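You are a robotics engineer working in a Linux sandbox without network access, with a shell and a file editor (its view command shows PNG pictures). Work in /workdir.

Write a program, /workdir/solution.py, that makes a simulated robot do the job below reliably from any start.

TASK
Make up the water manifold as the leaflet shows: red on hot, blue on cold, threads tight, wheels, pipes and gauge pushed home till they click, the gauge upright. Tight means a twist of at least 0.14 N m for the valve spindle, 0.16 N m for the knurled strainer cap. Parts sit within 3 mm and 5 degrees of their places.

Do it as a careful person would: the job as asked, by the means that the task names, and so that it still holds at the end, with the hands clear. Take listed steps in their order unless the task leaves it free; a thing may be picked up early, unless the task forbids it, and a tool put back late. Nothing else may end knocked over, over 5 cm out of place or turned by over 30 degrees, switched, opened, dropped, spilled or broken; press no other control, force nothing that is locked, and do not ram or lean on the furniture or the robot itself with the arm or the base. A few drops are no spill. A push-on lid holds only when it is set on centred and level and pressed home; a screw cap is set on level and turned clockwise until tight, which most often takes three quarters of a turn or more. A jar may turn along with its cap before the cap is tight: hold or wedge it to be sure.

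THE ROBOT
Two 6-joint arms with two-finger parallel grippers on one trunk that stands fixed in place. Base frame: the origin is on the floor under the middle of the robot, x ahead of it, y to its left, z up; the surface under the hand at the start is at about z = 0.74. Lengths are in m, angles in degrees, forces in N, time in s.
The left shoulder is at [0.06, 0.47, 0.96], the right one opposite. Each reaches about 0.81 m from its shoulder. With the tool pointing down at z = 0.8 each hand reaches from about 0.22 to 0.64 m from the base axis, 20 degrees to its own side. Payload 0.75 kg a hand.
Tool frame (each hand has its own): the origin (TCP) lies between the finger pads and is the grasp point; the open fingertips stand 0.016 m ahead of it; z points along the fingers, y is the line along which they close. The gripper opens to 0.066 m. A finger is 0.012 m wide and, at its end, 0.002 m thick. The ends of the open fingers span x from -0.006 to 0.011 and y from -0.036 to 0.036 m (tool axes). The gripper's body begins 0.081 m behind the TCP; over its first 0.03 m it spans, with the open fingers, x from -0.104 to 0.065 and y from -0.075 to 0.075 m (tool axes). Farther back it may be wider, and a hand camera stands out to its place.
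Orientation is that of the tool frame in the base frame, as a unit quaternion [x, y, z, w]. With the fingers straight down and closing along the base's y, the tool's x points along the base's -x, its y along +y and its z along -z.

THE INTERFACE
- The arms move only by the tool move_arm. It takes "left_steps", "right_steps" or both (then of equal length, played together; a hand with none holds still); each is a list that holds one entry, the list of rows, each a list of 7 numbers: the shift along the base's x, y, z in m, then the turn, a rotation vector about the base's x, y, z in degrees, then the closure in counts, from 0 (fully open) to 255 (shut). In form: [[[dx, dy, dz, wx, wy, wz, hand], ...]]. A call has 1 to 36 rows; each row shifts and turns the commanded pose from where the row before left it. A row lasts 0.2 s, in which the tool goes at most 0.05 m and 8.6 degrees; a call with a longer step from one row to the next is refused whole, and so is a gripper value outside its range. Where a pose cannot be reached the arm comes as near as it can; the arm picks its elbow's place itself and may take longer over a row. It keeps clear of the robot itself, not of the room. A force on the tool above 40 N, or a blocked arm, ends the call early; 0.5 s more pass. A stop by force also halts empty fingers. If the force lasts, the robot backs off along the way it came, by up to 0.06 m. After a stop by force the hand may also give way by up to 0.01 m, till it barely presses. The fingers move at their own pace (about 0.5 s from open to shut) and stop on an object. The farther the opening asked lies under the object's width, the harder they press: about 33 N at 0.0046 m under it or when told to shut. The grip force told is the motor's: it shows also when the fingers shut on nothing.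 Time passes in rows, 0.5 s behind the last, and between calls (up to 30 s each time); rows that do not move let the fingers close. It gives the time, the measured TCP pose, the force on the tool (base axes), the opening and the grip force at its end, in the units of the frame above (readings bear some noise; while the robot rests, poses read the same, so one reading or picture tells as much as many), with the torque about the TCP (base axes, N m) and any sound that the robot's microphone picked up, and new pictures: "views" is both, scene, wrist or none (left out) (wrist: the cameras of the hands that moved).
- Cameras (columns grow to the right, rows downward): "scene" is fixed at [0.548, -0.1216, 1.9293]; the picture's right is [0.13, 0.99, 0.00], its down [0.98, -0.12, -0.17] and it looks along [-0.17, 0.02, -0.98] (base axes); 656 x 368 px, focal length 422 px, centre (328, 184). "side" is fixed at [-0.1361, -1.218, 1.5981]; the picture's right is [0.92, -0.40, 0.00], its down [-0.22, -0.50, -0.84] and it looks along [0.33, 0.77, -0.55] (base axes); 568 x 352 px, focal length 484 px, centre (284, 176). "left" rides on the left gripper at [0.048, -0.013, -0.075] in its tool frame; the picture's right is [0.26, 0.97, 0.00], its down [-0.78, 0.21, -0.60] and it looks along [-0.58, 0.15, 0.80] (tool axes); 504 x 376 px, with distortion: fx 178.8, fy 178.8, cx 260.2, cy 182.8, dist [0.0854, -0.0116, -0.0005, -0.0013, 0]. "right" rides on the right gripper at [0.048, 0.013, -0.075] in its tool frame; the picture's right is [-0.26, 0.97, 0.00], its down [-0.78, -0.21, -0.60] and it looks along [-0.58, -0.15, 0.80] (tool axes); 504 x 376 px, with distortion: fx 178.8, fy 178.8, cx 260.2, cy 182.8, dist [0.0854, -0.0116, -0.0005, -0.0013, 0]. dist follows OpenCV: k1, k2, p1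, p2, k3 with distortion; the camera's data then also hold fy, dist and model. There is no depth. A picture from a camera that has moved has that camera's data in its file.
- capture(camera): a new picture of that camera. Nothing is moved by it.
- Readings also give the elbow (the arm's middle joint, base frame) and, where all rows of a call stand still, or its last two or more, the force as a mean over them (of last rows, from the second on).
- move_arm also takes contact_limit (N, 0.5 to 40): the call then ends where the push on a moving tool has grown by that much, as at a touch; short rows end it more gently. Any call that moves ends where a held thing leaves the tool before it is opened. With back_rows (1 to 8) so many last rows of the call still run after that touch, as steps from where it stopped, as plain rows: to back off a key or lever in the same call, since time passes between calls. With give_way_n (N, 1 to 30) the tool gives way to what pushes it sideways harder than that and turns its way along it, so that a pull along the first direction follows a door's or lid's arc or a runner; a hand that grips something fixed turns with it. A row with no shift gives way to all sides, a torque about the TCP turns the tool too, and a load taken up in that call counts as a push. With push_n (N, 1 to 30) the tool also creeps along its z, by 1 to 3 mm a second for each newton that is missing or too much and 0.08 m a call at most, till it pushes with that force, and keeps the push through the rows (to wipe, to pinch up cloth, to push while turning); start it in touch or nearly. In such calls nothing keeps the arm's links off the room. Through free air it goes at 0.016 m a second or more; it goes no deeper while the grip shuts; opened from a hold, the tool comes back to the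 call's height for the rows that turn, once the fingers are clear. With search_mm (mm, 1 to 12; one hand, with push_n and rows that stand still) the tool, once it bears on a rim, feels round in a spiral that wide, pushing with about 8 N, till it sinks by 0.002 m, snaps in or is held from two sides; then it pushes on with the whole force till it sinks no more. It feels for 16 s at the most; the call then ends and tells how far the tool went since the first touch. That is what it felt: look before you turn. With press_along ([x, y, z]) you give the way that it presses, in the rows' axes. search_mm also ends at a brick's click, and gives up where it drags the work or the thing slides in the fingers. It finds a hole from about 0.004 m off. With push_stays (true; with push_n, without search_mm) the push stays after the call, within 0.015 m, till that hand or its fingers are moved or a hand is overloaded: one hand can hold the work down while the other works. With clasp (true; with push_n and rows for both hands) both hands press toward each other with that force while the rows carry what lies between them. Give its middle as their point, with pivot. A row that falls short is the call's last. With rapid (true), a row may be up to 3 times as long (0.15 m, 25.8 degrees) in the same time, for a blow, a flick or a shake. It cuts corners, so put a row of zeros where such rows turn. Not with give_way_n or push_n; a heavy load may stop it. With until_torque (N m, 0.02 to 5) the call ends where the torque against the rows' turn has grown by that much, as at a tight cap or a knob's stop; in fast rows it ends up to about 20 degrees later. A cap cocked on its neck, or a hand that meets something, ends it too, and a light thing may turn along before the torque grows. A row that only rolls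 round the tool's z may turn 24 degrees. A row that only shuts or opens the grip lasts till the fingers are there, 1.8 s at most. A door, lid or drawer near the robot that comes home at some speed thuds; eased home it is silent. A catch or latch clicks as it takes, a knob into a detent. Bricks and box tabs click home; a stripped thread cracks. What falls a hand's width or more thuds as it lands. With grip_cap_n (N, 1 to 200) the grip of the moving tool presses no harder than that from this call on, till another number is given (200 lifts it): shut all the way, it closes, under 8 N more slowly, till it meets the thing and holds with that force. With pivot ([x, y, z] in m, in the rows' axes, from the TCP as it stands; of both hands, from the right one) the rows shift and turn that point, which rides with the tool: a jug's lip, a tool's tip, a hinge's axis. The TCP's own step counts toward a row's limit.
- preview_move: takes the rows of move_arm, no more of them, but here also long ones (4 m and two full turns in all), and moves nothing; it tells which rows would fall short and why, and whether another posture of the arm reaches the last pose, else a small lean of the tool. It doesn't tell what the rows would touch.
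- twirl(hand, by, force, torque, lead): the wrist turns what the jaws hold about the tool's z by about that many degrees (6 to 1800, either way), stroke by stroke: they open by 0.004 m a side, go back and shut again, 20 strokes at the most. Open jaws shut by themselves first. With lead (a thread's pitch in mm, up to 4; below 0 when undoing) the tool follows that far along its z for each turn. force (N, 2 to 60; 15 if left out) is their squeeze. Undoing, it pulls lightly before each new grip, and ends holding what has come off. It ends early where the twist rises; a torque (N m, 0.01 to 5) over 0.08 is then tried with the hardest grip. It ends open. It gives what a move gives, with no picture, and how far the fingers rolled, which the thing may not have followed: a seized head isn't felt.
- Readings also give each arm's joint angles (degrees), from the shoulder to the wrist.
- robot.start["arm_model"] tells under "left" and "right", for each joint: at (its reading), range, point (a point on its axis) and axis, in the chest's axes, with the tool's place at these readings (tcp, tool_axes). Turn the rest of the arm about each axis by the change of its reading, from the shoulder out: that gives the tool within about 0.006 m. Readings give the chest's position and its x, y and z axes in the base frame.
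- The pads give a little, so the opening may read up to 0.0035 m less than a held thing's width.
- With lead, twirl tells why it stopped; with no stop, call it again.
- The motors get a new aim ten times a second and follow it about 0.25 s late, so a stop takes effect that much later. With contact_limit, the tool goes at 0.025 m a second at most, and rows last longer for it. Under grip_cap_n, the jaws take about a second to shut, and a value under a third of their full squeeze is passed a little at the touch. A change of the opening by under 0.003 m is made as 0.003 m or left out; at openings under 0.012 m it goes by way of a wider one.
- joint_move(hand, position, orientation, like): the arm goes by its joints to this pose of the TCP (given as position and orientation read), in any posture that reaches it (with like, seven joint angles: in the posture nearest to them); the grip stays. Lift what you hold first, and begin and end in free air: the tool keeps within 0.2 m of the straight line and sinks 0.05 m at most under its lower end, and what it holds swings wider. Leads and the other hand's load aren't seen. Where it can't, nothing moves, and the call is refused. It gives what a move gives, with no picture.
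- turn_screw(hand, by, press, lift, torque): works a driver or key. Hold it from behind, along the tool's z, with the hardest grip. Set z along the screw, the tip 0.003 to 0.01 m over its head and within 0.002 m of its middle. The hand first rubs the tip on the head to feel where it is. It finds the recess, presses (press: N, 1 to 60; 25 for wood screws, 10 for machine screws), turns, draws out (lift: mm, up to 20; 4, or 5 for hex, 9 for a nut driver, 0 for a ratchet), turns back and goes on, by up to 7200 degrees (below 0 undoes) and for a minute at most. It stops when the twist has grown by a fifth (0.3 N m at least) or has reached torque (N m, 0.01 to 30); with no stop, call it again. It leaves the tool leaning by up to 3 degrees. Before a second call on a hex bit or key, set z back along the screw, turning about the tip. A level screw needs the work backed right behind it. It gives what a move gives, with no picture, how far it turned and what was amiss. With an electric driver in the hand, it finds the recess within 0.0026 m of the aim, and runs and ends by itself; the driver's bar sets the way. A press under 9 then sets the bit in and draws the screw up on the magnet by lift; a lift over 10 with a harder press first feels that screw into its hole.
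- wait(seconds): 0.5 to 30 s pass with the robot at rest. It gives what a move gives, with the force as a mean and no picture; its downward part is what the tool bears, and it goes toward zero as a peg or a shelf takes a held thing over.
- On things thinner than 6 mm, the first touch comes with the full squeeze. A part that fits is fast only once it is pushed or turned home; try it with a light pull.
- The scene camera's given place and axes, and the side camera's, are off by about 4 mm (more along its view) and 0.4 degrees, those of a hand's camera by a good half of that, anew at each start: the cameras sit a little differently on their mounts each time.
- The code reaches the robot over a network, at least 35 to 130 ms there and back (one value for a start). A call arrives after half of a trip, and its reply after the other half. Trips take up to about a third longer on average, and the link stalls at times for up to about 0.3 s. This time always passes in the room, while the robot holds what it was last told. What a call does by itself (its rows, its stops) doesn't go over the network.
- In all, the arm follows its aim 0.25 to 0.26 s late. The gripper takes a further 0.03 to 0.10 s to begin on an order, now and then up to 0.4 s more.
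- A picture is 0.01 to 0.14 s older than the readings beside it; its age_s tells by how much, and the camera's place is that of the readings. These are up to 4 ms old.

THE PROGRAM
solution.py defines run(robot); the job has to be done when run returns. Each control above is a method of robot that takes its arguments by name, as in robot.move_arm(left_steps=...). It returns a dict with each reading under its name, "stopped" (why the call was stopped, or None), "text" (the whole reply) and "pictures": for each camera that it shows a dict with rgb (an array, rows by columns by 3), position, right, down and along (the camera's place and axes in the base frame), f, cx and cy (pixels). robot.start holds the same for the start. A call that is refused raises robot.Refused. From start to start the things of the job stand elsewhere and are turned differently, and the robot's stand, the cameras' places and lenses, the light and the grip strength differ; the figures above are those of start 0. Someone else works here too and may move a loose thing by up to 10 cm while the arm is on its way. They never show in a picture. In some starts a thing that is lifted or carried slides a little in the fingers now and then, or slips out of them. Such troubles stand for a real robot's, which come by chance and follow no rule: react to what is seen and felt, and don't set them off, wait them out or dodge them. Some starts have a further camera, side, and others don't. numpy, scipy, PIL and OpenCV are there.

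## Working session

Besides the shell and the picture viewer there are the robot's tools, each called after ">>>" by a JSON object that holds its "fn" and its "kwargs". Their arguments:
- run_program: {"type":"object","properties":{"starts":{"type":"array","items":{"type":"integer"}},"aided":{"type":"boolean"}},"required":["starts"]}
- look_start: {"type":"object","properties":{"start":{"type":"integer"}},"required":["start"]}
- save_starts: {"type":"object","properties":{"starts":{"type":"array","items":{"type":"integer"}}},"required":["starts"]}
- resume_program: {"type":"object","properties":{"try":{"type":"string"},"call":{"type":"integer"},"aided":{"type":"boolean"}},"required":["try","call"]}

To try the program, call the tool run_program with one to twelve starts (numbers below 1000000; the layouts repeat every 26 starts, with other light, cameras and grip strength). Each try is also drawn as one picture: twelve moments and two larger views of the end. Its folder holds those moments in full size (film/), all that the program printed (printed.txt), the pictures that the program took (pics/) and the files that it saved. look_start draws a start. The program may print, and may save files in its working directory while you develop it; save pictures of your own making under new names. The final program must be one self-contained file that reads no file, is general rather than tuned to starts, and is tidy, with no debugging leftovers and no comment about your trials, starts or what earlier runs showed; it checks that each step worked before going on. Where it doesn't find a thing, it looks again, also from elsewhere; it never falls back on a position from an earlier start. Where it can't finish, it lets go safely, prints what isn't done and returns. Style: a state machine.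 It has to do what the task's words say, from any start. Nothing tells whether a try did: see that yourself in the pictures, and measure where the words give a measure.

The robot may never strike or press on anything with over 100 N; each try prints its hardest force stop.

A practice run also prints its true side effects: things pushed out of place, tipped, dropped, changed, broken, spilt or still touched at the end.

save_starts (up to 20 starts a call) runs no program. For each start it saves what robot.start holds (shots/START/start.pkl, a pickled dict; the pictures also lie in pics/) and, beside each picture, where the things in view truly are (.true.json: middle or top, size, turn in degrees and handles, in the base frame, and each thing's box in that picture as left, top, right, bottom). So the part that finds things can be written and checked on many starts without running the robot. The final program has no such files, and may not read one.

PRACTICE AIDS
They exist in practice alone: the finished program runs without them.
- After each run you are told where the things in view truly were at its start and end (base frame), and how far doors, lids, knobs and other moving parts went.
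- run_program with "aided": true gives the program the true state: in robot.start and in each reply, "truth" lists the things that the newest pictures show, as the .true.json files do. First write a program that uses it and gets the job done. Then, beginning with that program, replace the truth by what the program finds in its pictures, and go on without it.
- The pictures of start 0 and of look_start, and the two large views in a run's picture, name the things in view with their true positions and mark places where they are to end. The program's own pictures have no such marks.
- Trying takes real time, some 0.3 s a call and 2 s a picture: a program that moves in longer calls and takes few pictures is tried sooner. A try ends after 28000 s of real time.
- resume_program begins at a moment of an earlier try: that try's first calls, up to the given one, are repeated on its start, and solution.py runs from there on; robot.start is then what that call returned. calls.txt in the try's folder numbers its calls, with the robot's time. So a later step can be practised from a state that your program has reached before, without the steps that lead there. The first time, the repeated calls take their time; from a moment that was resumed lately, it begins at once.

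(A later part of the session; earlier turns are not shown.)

View /workdir/v/a.png

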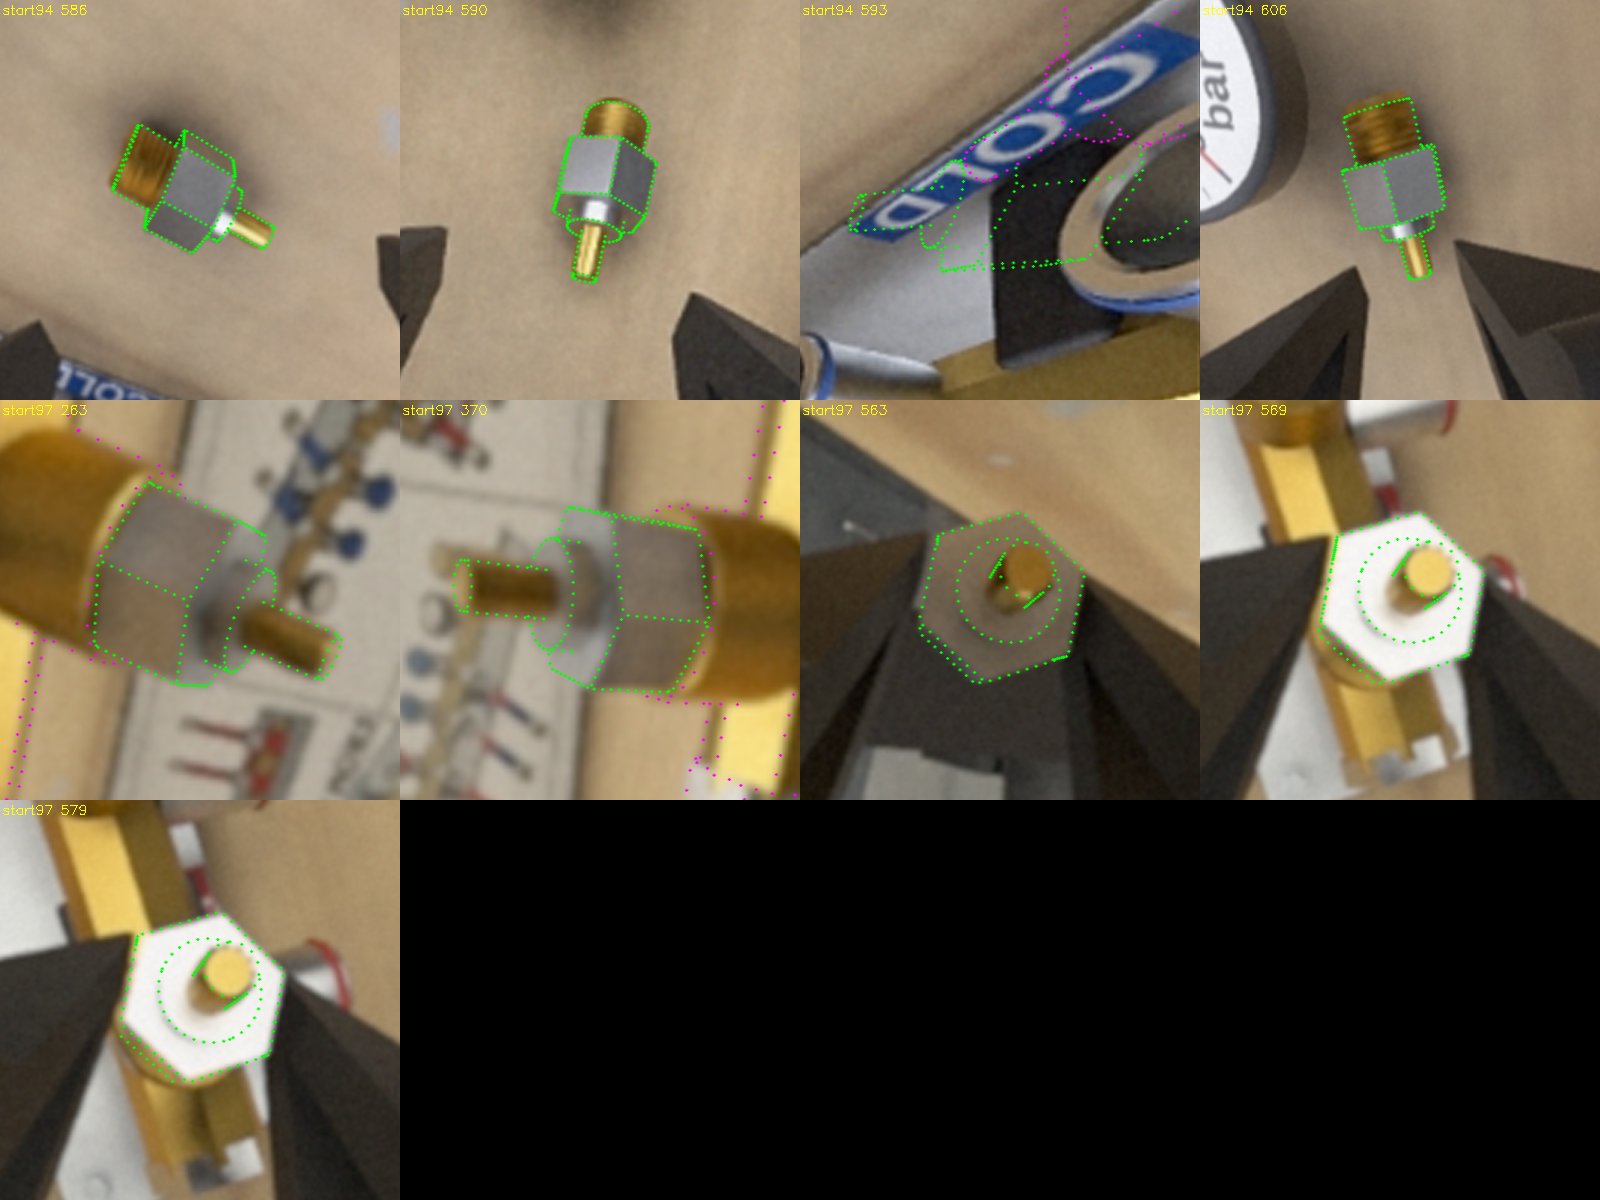

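```bash
cd /workdir && wc -l src/*.py && cat src/m9_states.py
```

```text
     8 src/m0_head.py
   170 src/m1_kin.py
   174 src/m2_arm.py
   197 src/m3_shape.py
   306 src/m4_vision.py
   194 src/m5_parts.py
   274 src/m6_find.py
   487 src/m7_plan.py
   181 src/m8_hands.py
   438 src/m9_states.py
  2429 total
# ---------------------------------------------------------------- the state machine

MOST_EFFORT, MOST_RESCUES, MOST_SHOVES = 20, 10, 30
AWKWARD = 9
TWIST_YIELD = 0.6
NUDGES = np.array([[0, 0], [0, 0], [1.5, 0], [-1.5, 0], [0, 0], [0, 1.5], [0, -1.5], [3, 0], [-3, 0],
                   [1.5, 1.5], [-1.5, -1.5], [1.5, -1.5], [-1.5, 1.5]]) * MM
SWEEP = lattice([0.33, 0.47, 0.62], np.arange(-0.58, 0.5, 0.15), [TABLE_Z + 0.015])


class Fitter:
    """Each state is a method that does one step, checks it and gives the next state."""

    def __init__(self, robot):
        self.robot, self.hands = robot, Hands(robot)
        self.bench = self.job = self.fitting = self.plan = self.part = self.awkward = self.mouth = self.failed = None
        self.last_place = STAGE
        self.unswept, self.wary = [], False
        self.mishaps = self.shoves = 0
        self.rescues = Counter()

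    def run(self):
        state = self.set_up
        while state:
            state = self.step(state)
        undone = [job.name for job in self.bench.jobs if not job.done] if self.bench else ['the manifold was not found']
        print('Not done: ' + ', '.join(undone) if undone else 'The manifold is made up.')

    def step(self, state):
        try:
            return state()
        except (Trouble, self.robot.Refused, ValueError) as trouble:
            print(f'{state.__name__}: {trouble}')
            self.failed, self.mishaps = state, self.mishaps + 1
            return self.recover if self.mishaps < 40 else self.finish if state != self.finish else None

    # Getting to know the bench

    def set_up(self):
        hands = self.hands
        for arm in hands.arms.values():
            arm.swing(parking(arm.side))
        view = hands.overhead()
        manifold = find_manifold(view)
        if not manifold:
            raise Trouble('the manifold is not in the overhead picture')
        self.bench = hands.bench = Bench(Calibration(hands.arms, manifold))
        self.bench.leaflet = find_leaflet(view, manifold)
        return self.calibrate

    def calibrate(self):
        hands, calibration = self.hands, self.bench.calibration
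        for side in SIDES:
            postures_left = calibration_postures(side, calibration.manifold, self.bench.terrain(), 12)
            while postures_left and calibration.seen_count(side) < 7:
                hands.travel(side, postures_left.pop(0), MAX_OPENING)
                calibration.sight(hands.look())
            if calibration.seen_count(side) < 3:
                raise Trouble(f'the {side} camera does not make out the manifold')
        hands.scene_error = calibration.manifold @ calibration.first.inv()
        return self.survey

    def survey(self):
        """Takes stock from overhead."""
        hands, bench = self.hands, self.bench
        hands.park()
        view = hands.overhead()
        bench.table = bench.table or find_table(view, bench.manifold)
        bench.board = bench.board or find_board(view, bench.manifold)
        bench.note(Search(view, bench).parts(bench.wanted(), 0.15, self.fallen))
        self.unswept = sorted(SWEEP, key=lambda place: norm(place - self.last_place))
        return self.scout

    @property
    def fallen(self):
        """A part that is not found in its usual rest may have tumbled."""
        return self.bench.missing() if self.wary else ()

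    def observe(self, view):
        """Brings the loose parts up to date with what a hand's camera shows."""
        bench, search, eye = self.bench, Search(view, self.bench), view.pose.p
        found = search.parts(bench.wanted(), 0.25, self.fallen)
        for part in [part for part in bench.loose if search.plain(part)]:
            if part.sure and not any(seen.kind is part.kind and norm(seen.middle - part.middle) < 12 * MM
                                     for seen in found):
                bench.loose.remove(part)
            elif not part.sure and all(norm(eye - old) > 0.03 for old in part.looked_from):
                part.looked_from.append(eye)
        bench.note(found)

    def scout(self):
        """Looks closely at the likeliest places, then at all others, till every part is surely found."""
        bench, missing = self.bench, self.bench.missing()
        leads = [part for part in bench.loose if not part.sure
                 and len(part.looked_from) < (part.score > SURE) + 2 * (part.kind in missing)]
        if leads:
            lead = max(leads, key=lambda part: part.score - 0.2 * len(part.looked_from))
            view = self.hands.view_of(lead.middle, 25, lead.looked_from)
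            if not view:
                bench.loose.remove(lead)
        elif not self.wary:
            self.wary = True
            return self.survey if missing else self.scout
        elif missing and self.unswept:
            view = self.hands.view_of(self.unswept.pop(0), 20, [])
        else:
            bench.loose = [part for part in bench.loose if part.sure]
            bench.rack = bench.rack or [(CRADLE, Pose([*part.pose.p[:2], TABLE_Z + 14 * MM], part.pose.R))
                                        for part in bench.loose if part.kind.shape is PIPE]
            return self.choose
        if view:
            self.observe(view)
        return self.scout

    # Fetching a part

    def choose(self):
        """Takes up the leaflet's next step and plans how to fetch a part for it.

        A part that later steps would shut in is fetched first, and laid ready if it is not yet due.
        """
        bench = self.bench
        jobs = [job for step in bench.steps for job in sorted(step, key=lambda job: job.effort // 4)
                if not job.done and job.effort < MOST_EFFORT]
        job = self.job = next((job for job in jobs if not job.after or job.after.done), None)
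        if not job:
            return self.finish
        if job.pose:
            return self.inspect
        for kind, first in {later.kind: later for later in reversed(jobs) if not later.pose}.items():
            for part in bench.candidates(kind):
                if self.rescues[kind] < MOST_RESCUES and gets_shut_in(bench, part):
                    self.rescues[kind] += 1
                    if self.plan_for(first, [part]):
                        return self.close_in
        job.effort += 1
        if self.plan_for(job, bench.candidates(job.kind)):
            return self.close_in
        print(f'choose: no {job.kind.name} can be taken')
        job.effort += 3
        bench.loose = [part for part in bench.loose if part.kind is not job.kind]
        return self.survey

    def plan_for(self, job, parts):
        """Plans to fetch one of the parts for the job or, where all lie awkwardly, a pipe to shove one with."""
        bench, due = self.bench, job is self.job
        if due and job.kind is GAUGES:
            self.orient_gauge()
        self.fitting, self.awkward = self.fitting_costs(job), None
        self.plan = plan_fetch(bench, parts, self.fitting, due)
        if self.plan.cost <= AWKWARD + 6 or self.shoves >= MOST_SHOVES:
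            return self.plan
        for part in parts:
            if pick_cost(part, bench.terrain(part)) > AWKWARD:
                pipes = [pipe for kind in PIPES.values() for pipe in bench.candidates(kind) if pipe is not part]
                costs = stick_costs(bench, part)
                plan = plan_fetch(bench, pipes, costs) if min(map(np.min, costs.values())) < 40 else None
                if plan:
                    self.plan, self.fitting, self.awkward = plan, costs, part
                    break
        return self.plan

    def fitting_costs(self, job):
        terrain = self.bench.terrain()
        return {side: fitting_costs(side, job, self.bench.manifold, terrain) for side in SIDES}

    def orient_gauge(self):
        for part in self.bench.loose:
            used = []
            while part.kind is GAUGES and not is_tumbled(GAUGES, part.pose) and len(used) < 3:
                view = self.hands.view_of(part.pose.apply(Z * 45 * MM), 10, used)
                if not view:
                    break
                seen = Search(view, self.bench).refine(GAUGES, part.pose, 6 * MM, [0])
                dial = read_dial(view, seen.pose) if seen.sure else None
                if dial:
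                    part.pose = dial
                if dial or not seen.sure:
                    break

    def close_in(self):
        """Brings the hand over the chosen part and sees that it lies as planned."""
        hands, bench, plan = self.hands, self.bench, self.plan
        planned, self.last_place = plan.part, plan.part.middle
        bench.failed_grips.append(planned.pose @ plan.grasp)
        hands.travel(plan.side, plan.q, plan.opening)
        self.observe(hands.look())
        self.part = bench.lying_near(planned, 8 * MM)
        if self.part and angle_between(self.part.pose.axis, planned.pose.axis) > 12 * DEG:
            self.part = None
        bench.loose = [part for part in bench.loose if part.sure or part is self.part]
        if not self.part:
            print(f'close_in: the {planned.kind.name} is not where it was')
            return self.survey if bench.missing() else self.choose
        tool = self.as_planned(self.part.pose) @ plan.grasp
        if (bench.terrain(self.part).slack(tool, plan.opening) < LEAST_SLACK - 1.6 * MM).any():
            return self.choose
        hands.arm.go(tool.shifted(way_back(tool) * 0.025))
        return self.pick

    def as_planned(self, pose):
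        """The part's pose with the spin about its axis that the plan reckoned with."""
        planned = self.plan.part.pose
        return Pose(pose.p, shortest_turn(planned.axis, pose.axis) @ planned.R)

    def pick(self):
        hands, plan, part = self.hands, self.plan, self.part
        near = Search(hands.look(), self.bench).refine(part.kind, part.pose, 3 * MM, [0], known=True)
        seen = near.pose if near.score > 0.3 else part.pose
        pose = self.as_planned(seen)
        self.bench.loose.remove(part)
        self.bench.loose.append(Part(part.kind, seen, part.score, False))
        hands.seize(part.kind, seen if len(part.kind.spins) > 1 else pose, pose @ plan.grasp, plan.width)
        hands.rise(0.04)
        hands.check_hold()
        self.bench.loose.pop()
        self.bench.failed_grips.pop()
        if not plan.direct or not hands.held.seen:
            return self.lay
        return self.shove if self.awkward else self.insert

    def shove(self):
        """Shoves the part that lies awkwardly along the bench, with the held pipe as a stick, till it lies well."""
        hands, bench, held = self.hands, self.bench, self.hands.held
        near = [part for part in bench.loose if part.sure and part.kind is self.awkward.kind
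                and norm(part.middle - self.awkward.middle) < 0.06]
        cost, part = max(((pick_cost(part, bench.terrain(part)), part) for part in near),
                         key=lambda pair: pair[0], default=(0, None))
        plan = Choice()
        if cost > AWKWARD - 1 and self.shoves < MOST_SHOVES:
            terrain = bench.terrain(part)
            plan = plan_shove(held.arm.side, held.place, shoves(part, terrain), terrain, bench.terrain())
        self.shoves += 1
        if plan.cost >= cost:
            self.fitting = self.fitting_costs(next(job for job in bench.jobs if job.kind is held.kind and not job.pose))
            return self.lay
        hands.travel(plan.side, plan.q)
        seen = Search(hands.check_hold(), bench).refine(part.kind, part.pose, 6 * MM, [0])
        tool = held.tool_for(plan.start.shifted((seen.middle - part.middle) * (seen.score > 0.4)))
        held.arm.go(tool.shifted(Z * 0.015))
        held.arm.arrive(tool, Z, 2 * MM)
        bench.loose.remove(part)
        bench.loose.append(plan.end)
        way = [plan.move * t for t in np.linspace(0, 1, 13)[1:]] + [0.9 * plan.move + Z * h for h in (0, 0.015, 0.035)]
        held.arm.follow([tool.shifted(shift) for shift in way], gain=0)
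        self.awkward, used = plan.end, []
        while len(used) < 3 and part.kind in bench.missing():
            view = hands.view_of(plan.end.middle, 15, used)
            if not view:
                break
            self.observe(view)
        if part.kind not in bench.missing():
            bench.loose = [part for part in bench.loose if part.sure]
        return self.shove

    def lay(self):
        """Sets the held part down where it can be taken with a better grip."""
        hands, bench, held = self.hands, self.bench, self.hands.held
        kind, plan = held.kind, Choice()
        staging = Staging(kind, bench.forecast(kind), self.fitting, held.tumbled)
        for tip in (0, 8, -8, 20, -20, 40, -40, 70, -70):
            if plan.cost > (tip / 8) ** 2 + 20:
                plan = cheapest([plan, staging.plan(held.arm.side, held.place, held.width, tip)])
        if not plan:
            raise Trouble(f'there is no place to lay the {kind.name}')
        hands.travel(plan.side, plan.q)
        self.observe(hands.check_hold())
        bench.loose = [part for part in bench.loose if part.sure or part.score > SURE]
        if bench.terrain().clearance(plan.pose.apply(kind.shape.corners) + Z * 5 * MM).min() < 0:
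            raise Trouble(f'the place for the {kind.name} is taken')
        bench.loose.append(Part(kind, plan.pose, 1.0, False))
        tool = held.tool_for(plan.let_go)
        held.arm.go(tool.shifted(way_back(tool) * 0.015))
        held.arm.arrive(tool.shifted(Z * 2 * MM), Z, 2 * MM)
        held.arm.press([tool] * 2, -1.5 * Z, pad_point())
        hands.release()
        self.last_place = plan.pose.p
        return self.scout

    # Fitting it

    def insert(self):
        """Brings the held part over its seat and sets it in as deep as it goes without a thread or a click."""
        hands, bench, job, held = self.hands, self.bench, self.job, self.hands.held
        arm, kind = held.arm, job.kind
        cost, q = seating_costs(arm.side, job, bench.manifold, bench.terrain(), held.place.inv()[None])
        cost = cost[0] + spin_costs(kind)
        if not np.isfinite(cost.min()):
            return self.lay
        hands.travel(arm.side, q[0, cost.argmin()])
        for height in (12, 5):
            seat, mouth = hands.align(job)
            arm.go(mouth.shifted(seat.axis * height * MM), step=0.008)
        clicks = arm.clicks
        for nudge in NUDGES:
            hands.offer(job, nudge)
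            for harder in (True, False):
                seat, self.mouth = hands.align(job)
                inside = seat.inv() @ held.pose
                depth = -inside.p[2] if norm(inside.p[:2]) < 6 * MM else 0
                job.locked = kind.fixing == 'click' and arm.clicks > clicks
                if job.locked or depth > kind.entry - 2 * MM:
                    job.pose = job.at(depth, heading(inside.R[:, 0]))
                    return self.push if kind.fixing == 'click' else self.let_go
                if not harder or depth < 3 * MM:
                    break
                hands.sink(self.mouth, seat.axis, kind.entry + 1 * MM, 8, 20)
            arm.go(arm.tool.shifted(seat.axis * (5 * MM - inside.p[2])), step=0.005)
        raise Trouble(f'the {job.name} does not go in')

    def let_go(self):
        self.hands.release()
        return self.screw if self.job.kind.fixing == 'thread' else self.inspect

    def push(self):
        """Presses the part home, till it clicks if it is one that does."""
        hands, job = self.hands, self.job
        clicks, axis = hands.arm.clicks, (self.bench.manifold @ job.seat).axis
        try:
            if not job.locked:
                hands.sink(self.mouth, axis, job.kind.home + 8 * MM, 5, 29 if job.kind.fixing else 14)
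        finally:
            job.locked = job.locked or hands.arm.clicks > clicks
        if job.locked:
            job.pose = job.at(job.kind.home, heading((job.seat.inv() @ job.pose).R[:, 0]))
        return self.let_go

    def regrip(self):
        """Takes hold of a part that stands in its seat but is not home."""
        hands, bench, job = self.hands, self.bench, self.job
        part, terrain = Part(job.kind, bench.manifold @ job.pose, 1.0, True), bench.terrain(job)
        plan = plan_direct(part, terrain, dict.fromkeys(SIDES, 0))
        if not plan:
            raise Trouble(f'there is no room to take hold of the {job.name}')
        hands.travel(plan.side, plan.q, plan.opening)
        manifold = bench.calibration.locate(hands.look(), bench.assembly()[1:])
        pose, seat = manifold @ job.pose, manifold @ job.seat
        tool = pose @ plan.grasp
        hands.arm.go(tool.shifted(way_back(tool) * 0.025))
        hands.seize(job.kind, pose, tool, plan.width)
        self.mouth = hands.arm.tool.shifted(seat.p - pose.p)
        return self.push

    def screw(self):
        """Turns the part stroke by stroke till it has resisted in two grips running."""
        hands, job, kind = self.hands, self.job, self.job.kind
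        plan, centre = hands.straddle(job, (180, 120, 60))
        depth = -(job.seat.inv() @ job.pose).p[2]
        turned, resisted = 0.0, 0
        while resisted < 2 and turned < 5 * 2 * np.pi:
            angle, tight = hands.stroke(kind, plan, centre)
            hands.arm.grip(plan.opening)
            turned, resisted = turned + angle, resisted + 1 if tight else 0
            sunk = np.clip(kind.home - depth, 0, PITCH * angle / (2 * np.pi))
            depth, centre = depth + sunk, centre - Z * sunk
            job.pose = job.at(depth)
            if resisted < 2:
                hands.unwind(plan, centre, angle)
        job.locked = resisted == 2
        hands.rise(0.045)
        return self.inspect

    def twist(self):
        """Turns the gauge in its seat till its dial stands upright."""
        hands, job = self.hands, self.job
        askew = wrap(heading(job.pose.R[:, 0]) - DIAL_UPRIGHT) / DEG
        plan, centre = hands.straddle(job, [np.clip(askew / TWIST_YIELD, -90, 90)])
        arm = hands.arm
        arm.grip(0, grip_cap_n=200)
        angles = np.linspace(0, plan.span, int(abs(plan.span) / (4 * DEG)) + 2)[1:]
        arm.press(list(stroke_tools(centre, plan.start - angles, plan.lean, plan.roll)), -3 * Z, pad_point())
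        hands.release()
        return self.inspect

    def inspect(self):
        """Looks whether the part stands home in its seat."""
        hands, bench, job, kind = self.hands, self.bench, self.job, self.job.kind
        job.effort += 2
        used, pose = [], None
        while not pose and len(used) < 3:
            target = (bench.manifold @ job.pose).apply(kind.waist.centre)
            view = hands.view_of(target, 25 if kind is GAUGES else 55, used)
            if not view:
                break
            manifold = bench.calibration.locate(view, bench.assembly()[1:])
            others = [(shape, manifold @ bench.manifold.inv() @ at) for shape, at in bench.assembly(job)]
            fit = find_seated(view, job, manifold, others)
            if fit.score > 0.48:
                pose = read_dial(view, fit.pose) if kind is GAUGES else fit.pose
        if not pose:
            print(f'inspect: the {job.name} is not in its seat')
            job.pose, job.locked = None, False
            return self.survey
        inside = (manifold @ job.seat).inv() @ pose
        depth, spin = -inside.p[2], heading(inside.R[:, 0])
        job.pose = job.at(depth, spin)
        if job.effort >= MOST_EFFORT:
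            return self.choose
        if (kind.fixing and not job.locked) or depth < kind.home - 3 * MM:
            job.locked = False
            return self.screw if kind.fixing == 'thread' else self.regrip
        if kind is GAUGES and abs(wrap(spin - DIAL_UPRIGHT)) > 2.5 * DEG:
            return self.twist
        job.pose, job.done = job.at(kind.home, spin), True
        print(f'{job.name}: done')
        return self.choose

    # When a step fails, and at the end

    def recover(self):
        """Gets the hand free after a failed step and decides where to take the work up again."""
        hands, job, held = self.hands, self.job, self.hands.held
        if not self.bench:
            return self.set_up
        if held and not held.gone and not job.pose and held.troubles < 4:
            held.troubles += 1
            seat = self.bench.manifold @ job.seat
            inside = seat.local(held.pose.p)
            if norm(inside[:2]) < 8 * MM and inside[2] < 10 * MM:
                hands.arm.go(hands.arm.tool.shifted(seat.axis * (15 * MM - inside[2])), step=0.005)
            else:
                hands.rise(0.02)
            return self.insert if self.failed == self.insert and held.troubles == 1 else self.lay
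        if hands.arm:
            self.last_place = hands.arm.tool.p
            hands.release()
        if min(map(self.bench.calibration.seen_count, SIDES)) < 3:
            return self.calibrate
        return self.inspect if job and job.pose and not job.done else self.survey

    def finish(self):
        if self.hands.held:
            self.hands.release()
        self.hands.park()


def run(robot):
    Fitter(robot).run()
```

```bash
cd /workdir && cat src/m8_hands.py src/m2_arm.py
```

```text
# ---------------------------------------------------------------- handling

TURNING_GRIP = {SPINDLES: 16, CAPS: 18, GAUGES: 200}
TIGHT_TWIST = 0.25
FLATS, CAMMED = 23.9 * MM, 1.2 * MM


class Held:
    """A part between an arm's fingers."""

    def __init__(self, arm, kind, pose):
        self.arm, self.kind, self.width = arm, kind, arm.opening
        self.place = self.gripped = squared(arm.tool.inv() @ pose)
        self.stood, self.tumbled = pose.axis[2] > 0.9, is_tumbled(kind, pose)
        self.seen = False
        self.troubles = 0

    @property
    def pose(self):
        return self.arm.tool @ self.place

    @property
    def gone(self):
        return self.arm.opening < 0.5 * self.width

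    def tool_for(self, pose):
        return pose @ self.place.inv()


class Hands:
    """The two arms with their cameras. One works while the other stays parked."""

    def __init__(self, robot):
        self.robot = robot
        self.arms = {side: Arm(robot, side) for side in SIDES}
        self.arm = self.held = self.bench = None
        self.scene_error = Pose()

    def overhead(self):
        picture = self.robot.capture(camera='scene')['pictures']['scene']
        return View(picture, self.scene_error @ given_pose(picture))

    def look(self):
        picture = self.robot.capture(camera=self.arm.side)['pictures'][self.arm.side]
        view = self.bench.calibration.view(self.arm, picture)
        view.carried = [(self.held.kind.shape, self.held.pose)] if self.held else []
        return view

    @property
    def load(self):
        return self.held.place.apply(self.held.kind.shape.corners) if self.held else np.zeros((0, 3))

    def travel(self, side, q, opening=None):
        if self.arm and self.arm.side != side:
            self.park()
        arm = self.arm = self.arms[side]
        if q is None:
            raise Trouble(f'a pose is out of the reach of the {side} arm')
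        if opening is not None and opening < arm.opening - 1 * MM:
            arm.grip(opening)
        for station in route(side, arm.q + arm.offset, q, self.bench.terrain(), arm.opening, self.load):
            arm.swing(station - arm.offset)
        if opening is not None and opening > arm.opening + 1 * MM:
            arm.grip(opening)

    def park(self):
        if self.arm:
            self.travel(self.arm.side, parking(self.arm.side))
            self.arm = None

    def view_of(self, target, slant, used):
        """A close view of the target from a place other than the used ones, to which it is added."""
        handicaps = {side: 1.5 * (arm is not self.arm) for side, arm in self.arms.items()
                     if arm is self.arm or not self.held}
        plan = plan_view(target, slant, self.bench.terrain(), handicaps, used, self.load)
        if not plan:
            return None
        self.travel(plan.side, plan.q, None if self.held else MAX_OPENING)
        view = self.look()
        used.append(view.pose.p)
        return view

    def rise(self, height):
        arm = self.arm
        goal = arm.tool.shifted(way_back(arm.tool) * height)
        if arm.solve(goal) is None:
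            goal = forward(arm.side, arm.q + arm.offset - np.array([0, height / 0.5, 0, 0, 0, 0]))
        arm.go(goal)

    def seize(self, kind, pose, tool, width):
        """Comes down on a part and shuts the fingers on it."""
        arm = self.arm
        arm.arrive(tool, way_back(tool))
        arm.grip(0, grip_cap_n=kind.squeeze)
        if abs(arm.opening - width) > 4.5 * MM:
            raise Trouble(f'the fingers did not close on the {kind.name} as they should')
        self.held = Held(arm, kind, pose)

    def release(self):
        """Stops pressing, opens the fingers and lifts them clear."""
        arm, self.held = self.arm, None
        arm.relax()
        arm.grip(widened(arm.opening, 12 * MM))
        self.rise(0.05)

    def check_hold(self):
        """Looks how the part lies in the fingers now. Where they hide it, it is taken to lie as before."""
        held, view = self.held, self.look()
        if held.gone:
            raise Trouble(f'the {held.kind.name} has slipped out of the fingers')
        fit = find_held(view, held.kind, held.pose, self.bench.assembly())
        held.seen = fit.score > 0.3
        if held.seen:
            pose, gripped = fit.pose, self.arm.tool @ held.gripped
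            if held.stood and norm(pose.p - gripped.p) < 4.5 * MM:
                pose = steadied(pose, gripped, held.kind.shape, view.pose.p)
            held.place = self.arm.tool.inv() @ pose
        return view

    def align(self, job):
        """The job's seat, and the tool pose that puts the held part straight onto its mouth."""
        held, view = self.held, self.check_hold()
        if not held.seen:
            raise Trouble(f'the {held.kind.name} is not seen in the fingers')
        others = self.bench.assembly(job)[1:] + [(held.kind.shape, held.pose)]
        seat = self.bench.calibration.locate(view, others) @ job.seat
        return seat, held.tool_for(Pose(seat.p, shortest_turn(held.pose.axis, seat.axis) @ held.pose.R))

    def sink(self, mouth, axis, depth, least, most):
        """Presses the held part in from the tool pose at its mouth, harder only while it does not yield."""
        arm, force, clicks = self.arm, least, self.arm.clicks
        reached = (mouth.p - arm.tool.p) @ axis
        while reached < depth and force <= most and arm.clicks == clicks:
            arm.press([mouth.shifted(-axis * (reached + 1.5 * MM))] * 2, -axis * force, self.held.place.p)
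            before, reached = reached, (mouth.p - arm.tool.p) @ axis
            force += 3 * (reached - before < 1.5 * MM)
        return reached

    def offer(self, job, nudge):
        """Sets the held part lightly into its seat from just above, this far off where the picture puts it."""
        seat, mouth = self.align(job)
        across = unit(np.cross(seat.axis, np.cross(mouth.R[:, 1], seat.axis)))
        mouth = mouth.shifted(np.c_[np.cross(across, seat.axis), across] @ nudge)
        self.arm.go(mouth.shifted(seat.axis * 3 * MM), step=0.008)
        self.arm.follow([mouth.shifted(seat.axis * height * MM) for height in (2, 0, -1.5)], gain=0)
        self.sink(mouth, seat.axis, job.kind.entry + 1 * MM, 2, 11)

    def straddle(self, job, spans):
        """Sets the open fingers round a seated part, ready to turn it; gives the strokes' plan and centre."""
        collar, bench = Z * COLLAR[job.kind], self.bench
        centre = (bench.manifold @ job.pose).apply(collar)
        plan = plan_strokes(centre, job.kind.waist.width + 1.5 * MM, bench.terrain(job), spans)
        if not plan:
            raise Trouble(f'there is no room to turn the {job.name}')
        above = stroke_tools(centre + Z * 0.04, plan.start, plan.lean, plan.roll)
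        self.travel(plan.side, inverse(plan.side, above, plan.q), plan.opening)
        centre = (bench.calibration.locate(self.look(), bench.assembly()[1:]) @ job.pose).apply(collar)
        self.arm.arrive(stroke_tools(centre, plan.start, plan.lean, plan.roll), Z)
        return plan, centre

    def stroke(self, kind, plan, centre):
        """Grips and turns along the planned arc till the part resists; gives the angle and whether it did."""
        arm, angle = self.arm, 0.0
        arm.grip(0, grip_cap_n=TURNING_GRIP[kind])
        if abs(arm.opening - kind.waist.width) > 4.5 * MM:
            raise Trouble(f'the fingers did not close on the {kind.name} as they should')
        narrowest = arm.opening
        cornered = kind is SPINDLES and narrowest > FLATS + 0.5 * MM
        count = int(np.ceil(abs(plan.span) / ((16 if cornered else 31) * DEG)))
        for angles in np.linspace(0, plan.span, 4 * count + 1)[1:].reshape(count, 4):
            arm.press(list(stroke_tools(centre, plan.start - angles, plan.lean, plan.roll)), -3 * Z, pad_point())
            angle, narrowest = angles[-1], min(narrowest, arm.opening)
            twist = -arm.torque @ arm.tool.axis / np.cos(plan.lean)
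            if twist > TIGHT_TWIST or (kind is SPINDLES and arm.opening - narrowest > CAMMED):
                return angle, True
        return angle, False

    def unwind(self, plan, centre, angle):
        """Takes the open fingers back to where the arc begins."""
        angles = np.linspace(angle, 0, int(abs(angle) / (7.5 * DEG)) + 2)[1:]
        self.arm.follow(list(stroke_tools(centre, plan.start - np.r_[angles, 0], plan.lean, plan.roll)))
# ---------------------------------------------------------------- arm control

STIFFNESS = np.array([180., 185, 360, 40, 110, 30])
ROW_SHIFT = 0.048
ROW_TURN = 8.4 * DEG
MAX_ROWS = 36
BLOCKED = 7 * MM


class Trouble(Exception):
    """A step did not go as planned; the state machine decides how to go on."""


class Arm:
    """One arm. Its soft joints sag and stick, so each is aimed past its goal by what it is known to trail."""

    def __init__(self, robot, side):
        self.robot, self.side = robot, side
        self.offset = np.zeros(6)
        self.trail = np.zeros((2, 6))
        self.way = np.zeros(6)
        self.closure = 0
        self.command = None
        self.clicks = 0
        self.read(robot.start)

    def read(self, reply):
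        """Blends the coarse joint readings with the finer reading of the tool's pose."""
        side = self.side
        q = np.radians(np.delete(np.array(reply[side + '_joint angles'], float), 2)) * READING_SIGN[side]
        tool = forward(side, q)
        turn = Rotation.from_quat(reply[side + '_orientation']).as_matrix() @ tool.R.T
        weight = np.repeat([1 / (0.05 * MM), 1 / (0.04 * DEG)], 3)
        rows = np.vstack([jacobian(side, q) * weight[:, None], np.eye(6) / (0.03 * DEG)])
        miss = np.r_[np.r_[reply[side + '_position'] - tool.p, to_vector(turn)] * weight, np.zeros(6)]
        self.q = q + np.linalg.lstsq(rows, miss, rcond=None)[0]
        self.opening = reply[side + '_opening']
        self.torque = np.array(reply[side + '_ft_torque'], float)
        heard = ' '.join(line for line in reply.get('text', '').splitlines() if line.startswith('heard'))
        self.clicks += ('snap' in heard or 'click' in heard) - ('pop' in heard)
        self.reply = reply

    @property
    def tool(self):
        return forward(self.side, self.q + self.offset)

    def solve(self, tool, near=None):
        q = inverse(self.side, tool, self.q if near is None else near)
        return None if q is None else q - self.offset

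    def aim(self, q, way):
        """The command that brings the joints to q when each comes from the given side (-1 to 1)."""
        upper, fore = np.sin(q[1] + 0.2), np.sin(q[1] + q[2])
        tool, axes, _ = chain(self.side, q)
        hand = axes @ np.cross(tool.axis, -Z)
        sag = np.array([0, 1.0 * upper + 0.72 * fore + 0.08 * hand[1], 0.33 * fore + 0.19 * hand[2],
                        0.2 * hand[3], 0.25 * hand[4], 0])
        friction = np.array([0.145, 0.58 * upper + 0.83 * fore + 0.15 * hand[1], 0.41, 0.09, 0.17, 0.11])
        learned = self.trail[0] * (1 - way) / 2 + self.trail[1] * (1 + way) / 2
        return q + (friction * way - sag) * DEG + learned

    def learn(self, goal, gain):
        miss = np.clip(goal - self.q, -0.5 * DEG, 0.5 * DEG) * gain * np.abs(self.way)
        self.trail[0] += miss * np.where(self.way < 0, 1, 0.3)
        self.trail[1] += miss * np.where(self.way > 0, 1, 0.3)
        self.trail = np.clip(self.trail, -0.8 * DEG, 0.8 * DEG)

    def swing(self, q, splits=3):
        """Goes by the joints through free air, in halves if need be; this also makes the command known again."""
        self.way = np.where(np.abs(q - self.q) > 0.5 * DEG, np.sign(q - self.q), 0)
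        command = np.clip(self.aim(q, self.way), JOINT_MIN, JOINT_MAX)
        tool = forward(self.side, command)
        like = np.insert(np.degrees(command * READING_SIGN[self.side]), 2, 0)
        try:
            self.read(self.robot.joint_move(hand=self.side, position=tool.p.tolist(), like=like.tolist(),
                                            orientation=Rotation.from_matrix(tool.R).as_quat().tolist()))
        except self.robot.Refused as why:
            if not splits:
                raise Trouble(f'the {self.side} arm cannot swing there ({why})')
            self.swing((self.q + q) / 2, splits - 1)
            return self.swing(q, splits - 1)
        self.command = command
        self.check_stop()

    def check_stop(self):
        if self.reply['stopped'] or 'out of reach' in self.reply['text']:
            self.command = None
            raise Trouble(f"the {self.side} arm {self.reply['stopped'] or 'fell short'}")

    def play(self, commands, closures=None, **options):
        """Sends joint commands, one a row, as the tool steps that move_arm takes."""
        if self.command is None:
            self.command = self.q.copy()
        closures = closures or [self.closure] * len(commands)
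        rows, last = [], forward(self.side, self.command)
        for command, closure in zip(commands, closures):
            tool = forward(self.side, command)
            shift, turn = tool.p - last.p, to_vector(tool.R @ last.R.T)
            n = max(1, int(np.ceil(max(norm(shift) / ROW_SHIFT, norm(turn) / ROW_TURN))))
            rows += [(np.r_[shift, np.degrees(turn)] / n).tolist() + [int(closure)]] * n
            last = tool
        self.closure = closures[-1]
        self.command = commands[-1]
        for i in range(0, len(rows), MAX_ROWS):
            self.read(self.robot.move_arm(**{self.side + '_steps': [rows[i:i + MAX_ROWS]]}, **options))
            self.check_stop()

    def joints_along(self, path):
        qs = [self.q]
        for tool in path:
            qs.append(self.solve(tool, qs[-1]))
            if qs[-1] is None or np.abs(qs[-1] - qs[-2]).max() > 50 * DEG:
                raise Trouble(f'a pose is out of the reach of the {self.side} arm')
        return qs[1:]

    def commands_along(self, qs):
        commands, turning = [], self.q.copy()
        for q in qs:
            moved = np.abs(q - turning) > 0.04 * DEG
            self.way = np.where(moved, np.sign(q - turning), self.way if commands else 0)
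            turning = np.where(moved, q, turning)
            commands.append(self.aim(q, self.way))
        return commands

    def follow(self, path, gain=0.15, **options):
        qs = self.joints_along(path)
        self.play(self.commands_along(qs), **options)
        if norm(self.tool.p - path[-1].p) < BLOCKED:
            self.learn(qs[-1], gain)

    def line(self, goal, step=0.02, start=None):
        """Poses on the straight way to the goal; the last steps are shorter, to arrive gently."""
        start = start or self.tool
        size = max(norm(goal.p - start.p) / step, norm(to_vector(goal.R @ start.R.T)) / (7 * DEG))
        n = max(1, int(np.ceil(size)))
        ts = np.arange(1, n + 1) / n
        if size > 0.5:
            ts = np.r_[ts[:-1], 1 - 0.25 / n, 1]
        return [start.toward(goal, t) for t in ts]

    def go(self, goal, step=0.02, **options):
        self.follow(self.line(goal, step), **options)

    def press(self, path, force, point):
        """Follows the path while the point (in the tool frame) pushes with that force."""
        qs = self.joints_along(path)
        bends = [jacobian(self.side, q + self.offset, tool.apply(point))[:3].T @ force / STIFFNESS
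                 for q, tool in zip(qs, path)]
        self.play([command + bend for command, bend in zip(self.commands_along(qs), bends)])

    def arrive(self, goal, way, within=1.5 * MM):
        """Comes to the goal from a little way off in that direction, and again while it ends too far from it.

        Where it keeps ending short, something is in the way, and the goal gives way a little.
        """
        for attempt in range(7):
            self.go(goal.shifted(way * 5 * MM))
            self.go(goal, gain=0.25)
            miss = self.tool.p - goal.p
            if norm(miss) < within + attempt * 0.3 * MM:
                return
            if attempt and miss @ way > BLOCKED:
                break
            goal = goal.shifted(way * np.clip(miss @ way, 0, 0.8 * MM) * bool(attempt))
        raise Trouble(f'the {self.side} hand does not get to its goal')

    def relax(self):
        """Stays where it is and presses on nothing."""
        self.way = np.zeros(6)
        self.play([self.aim(self.q, self.way)])

    def grip(self, opening, **options):
        closure = int(round(255 * (1 - np.clip(opening / MAX_OPENING, 0, 1))))
        self.play([self.command if self.command is not None else self.q], [closure], **options)
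```

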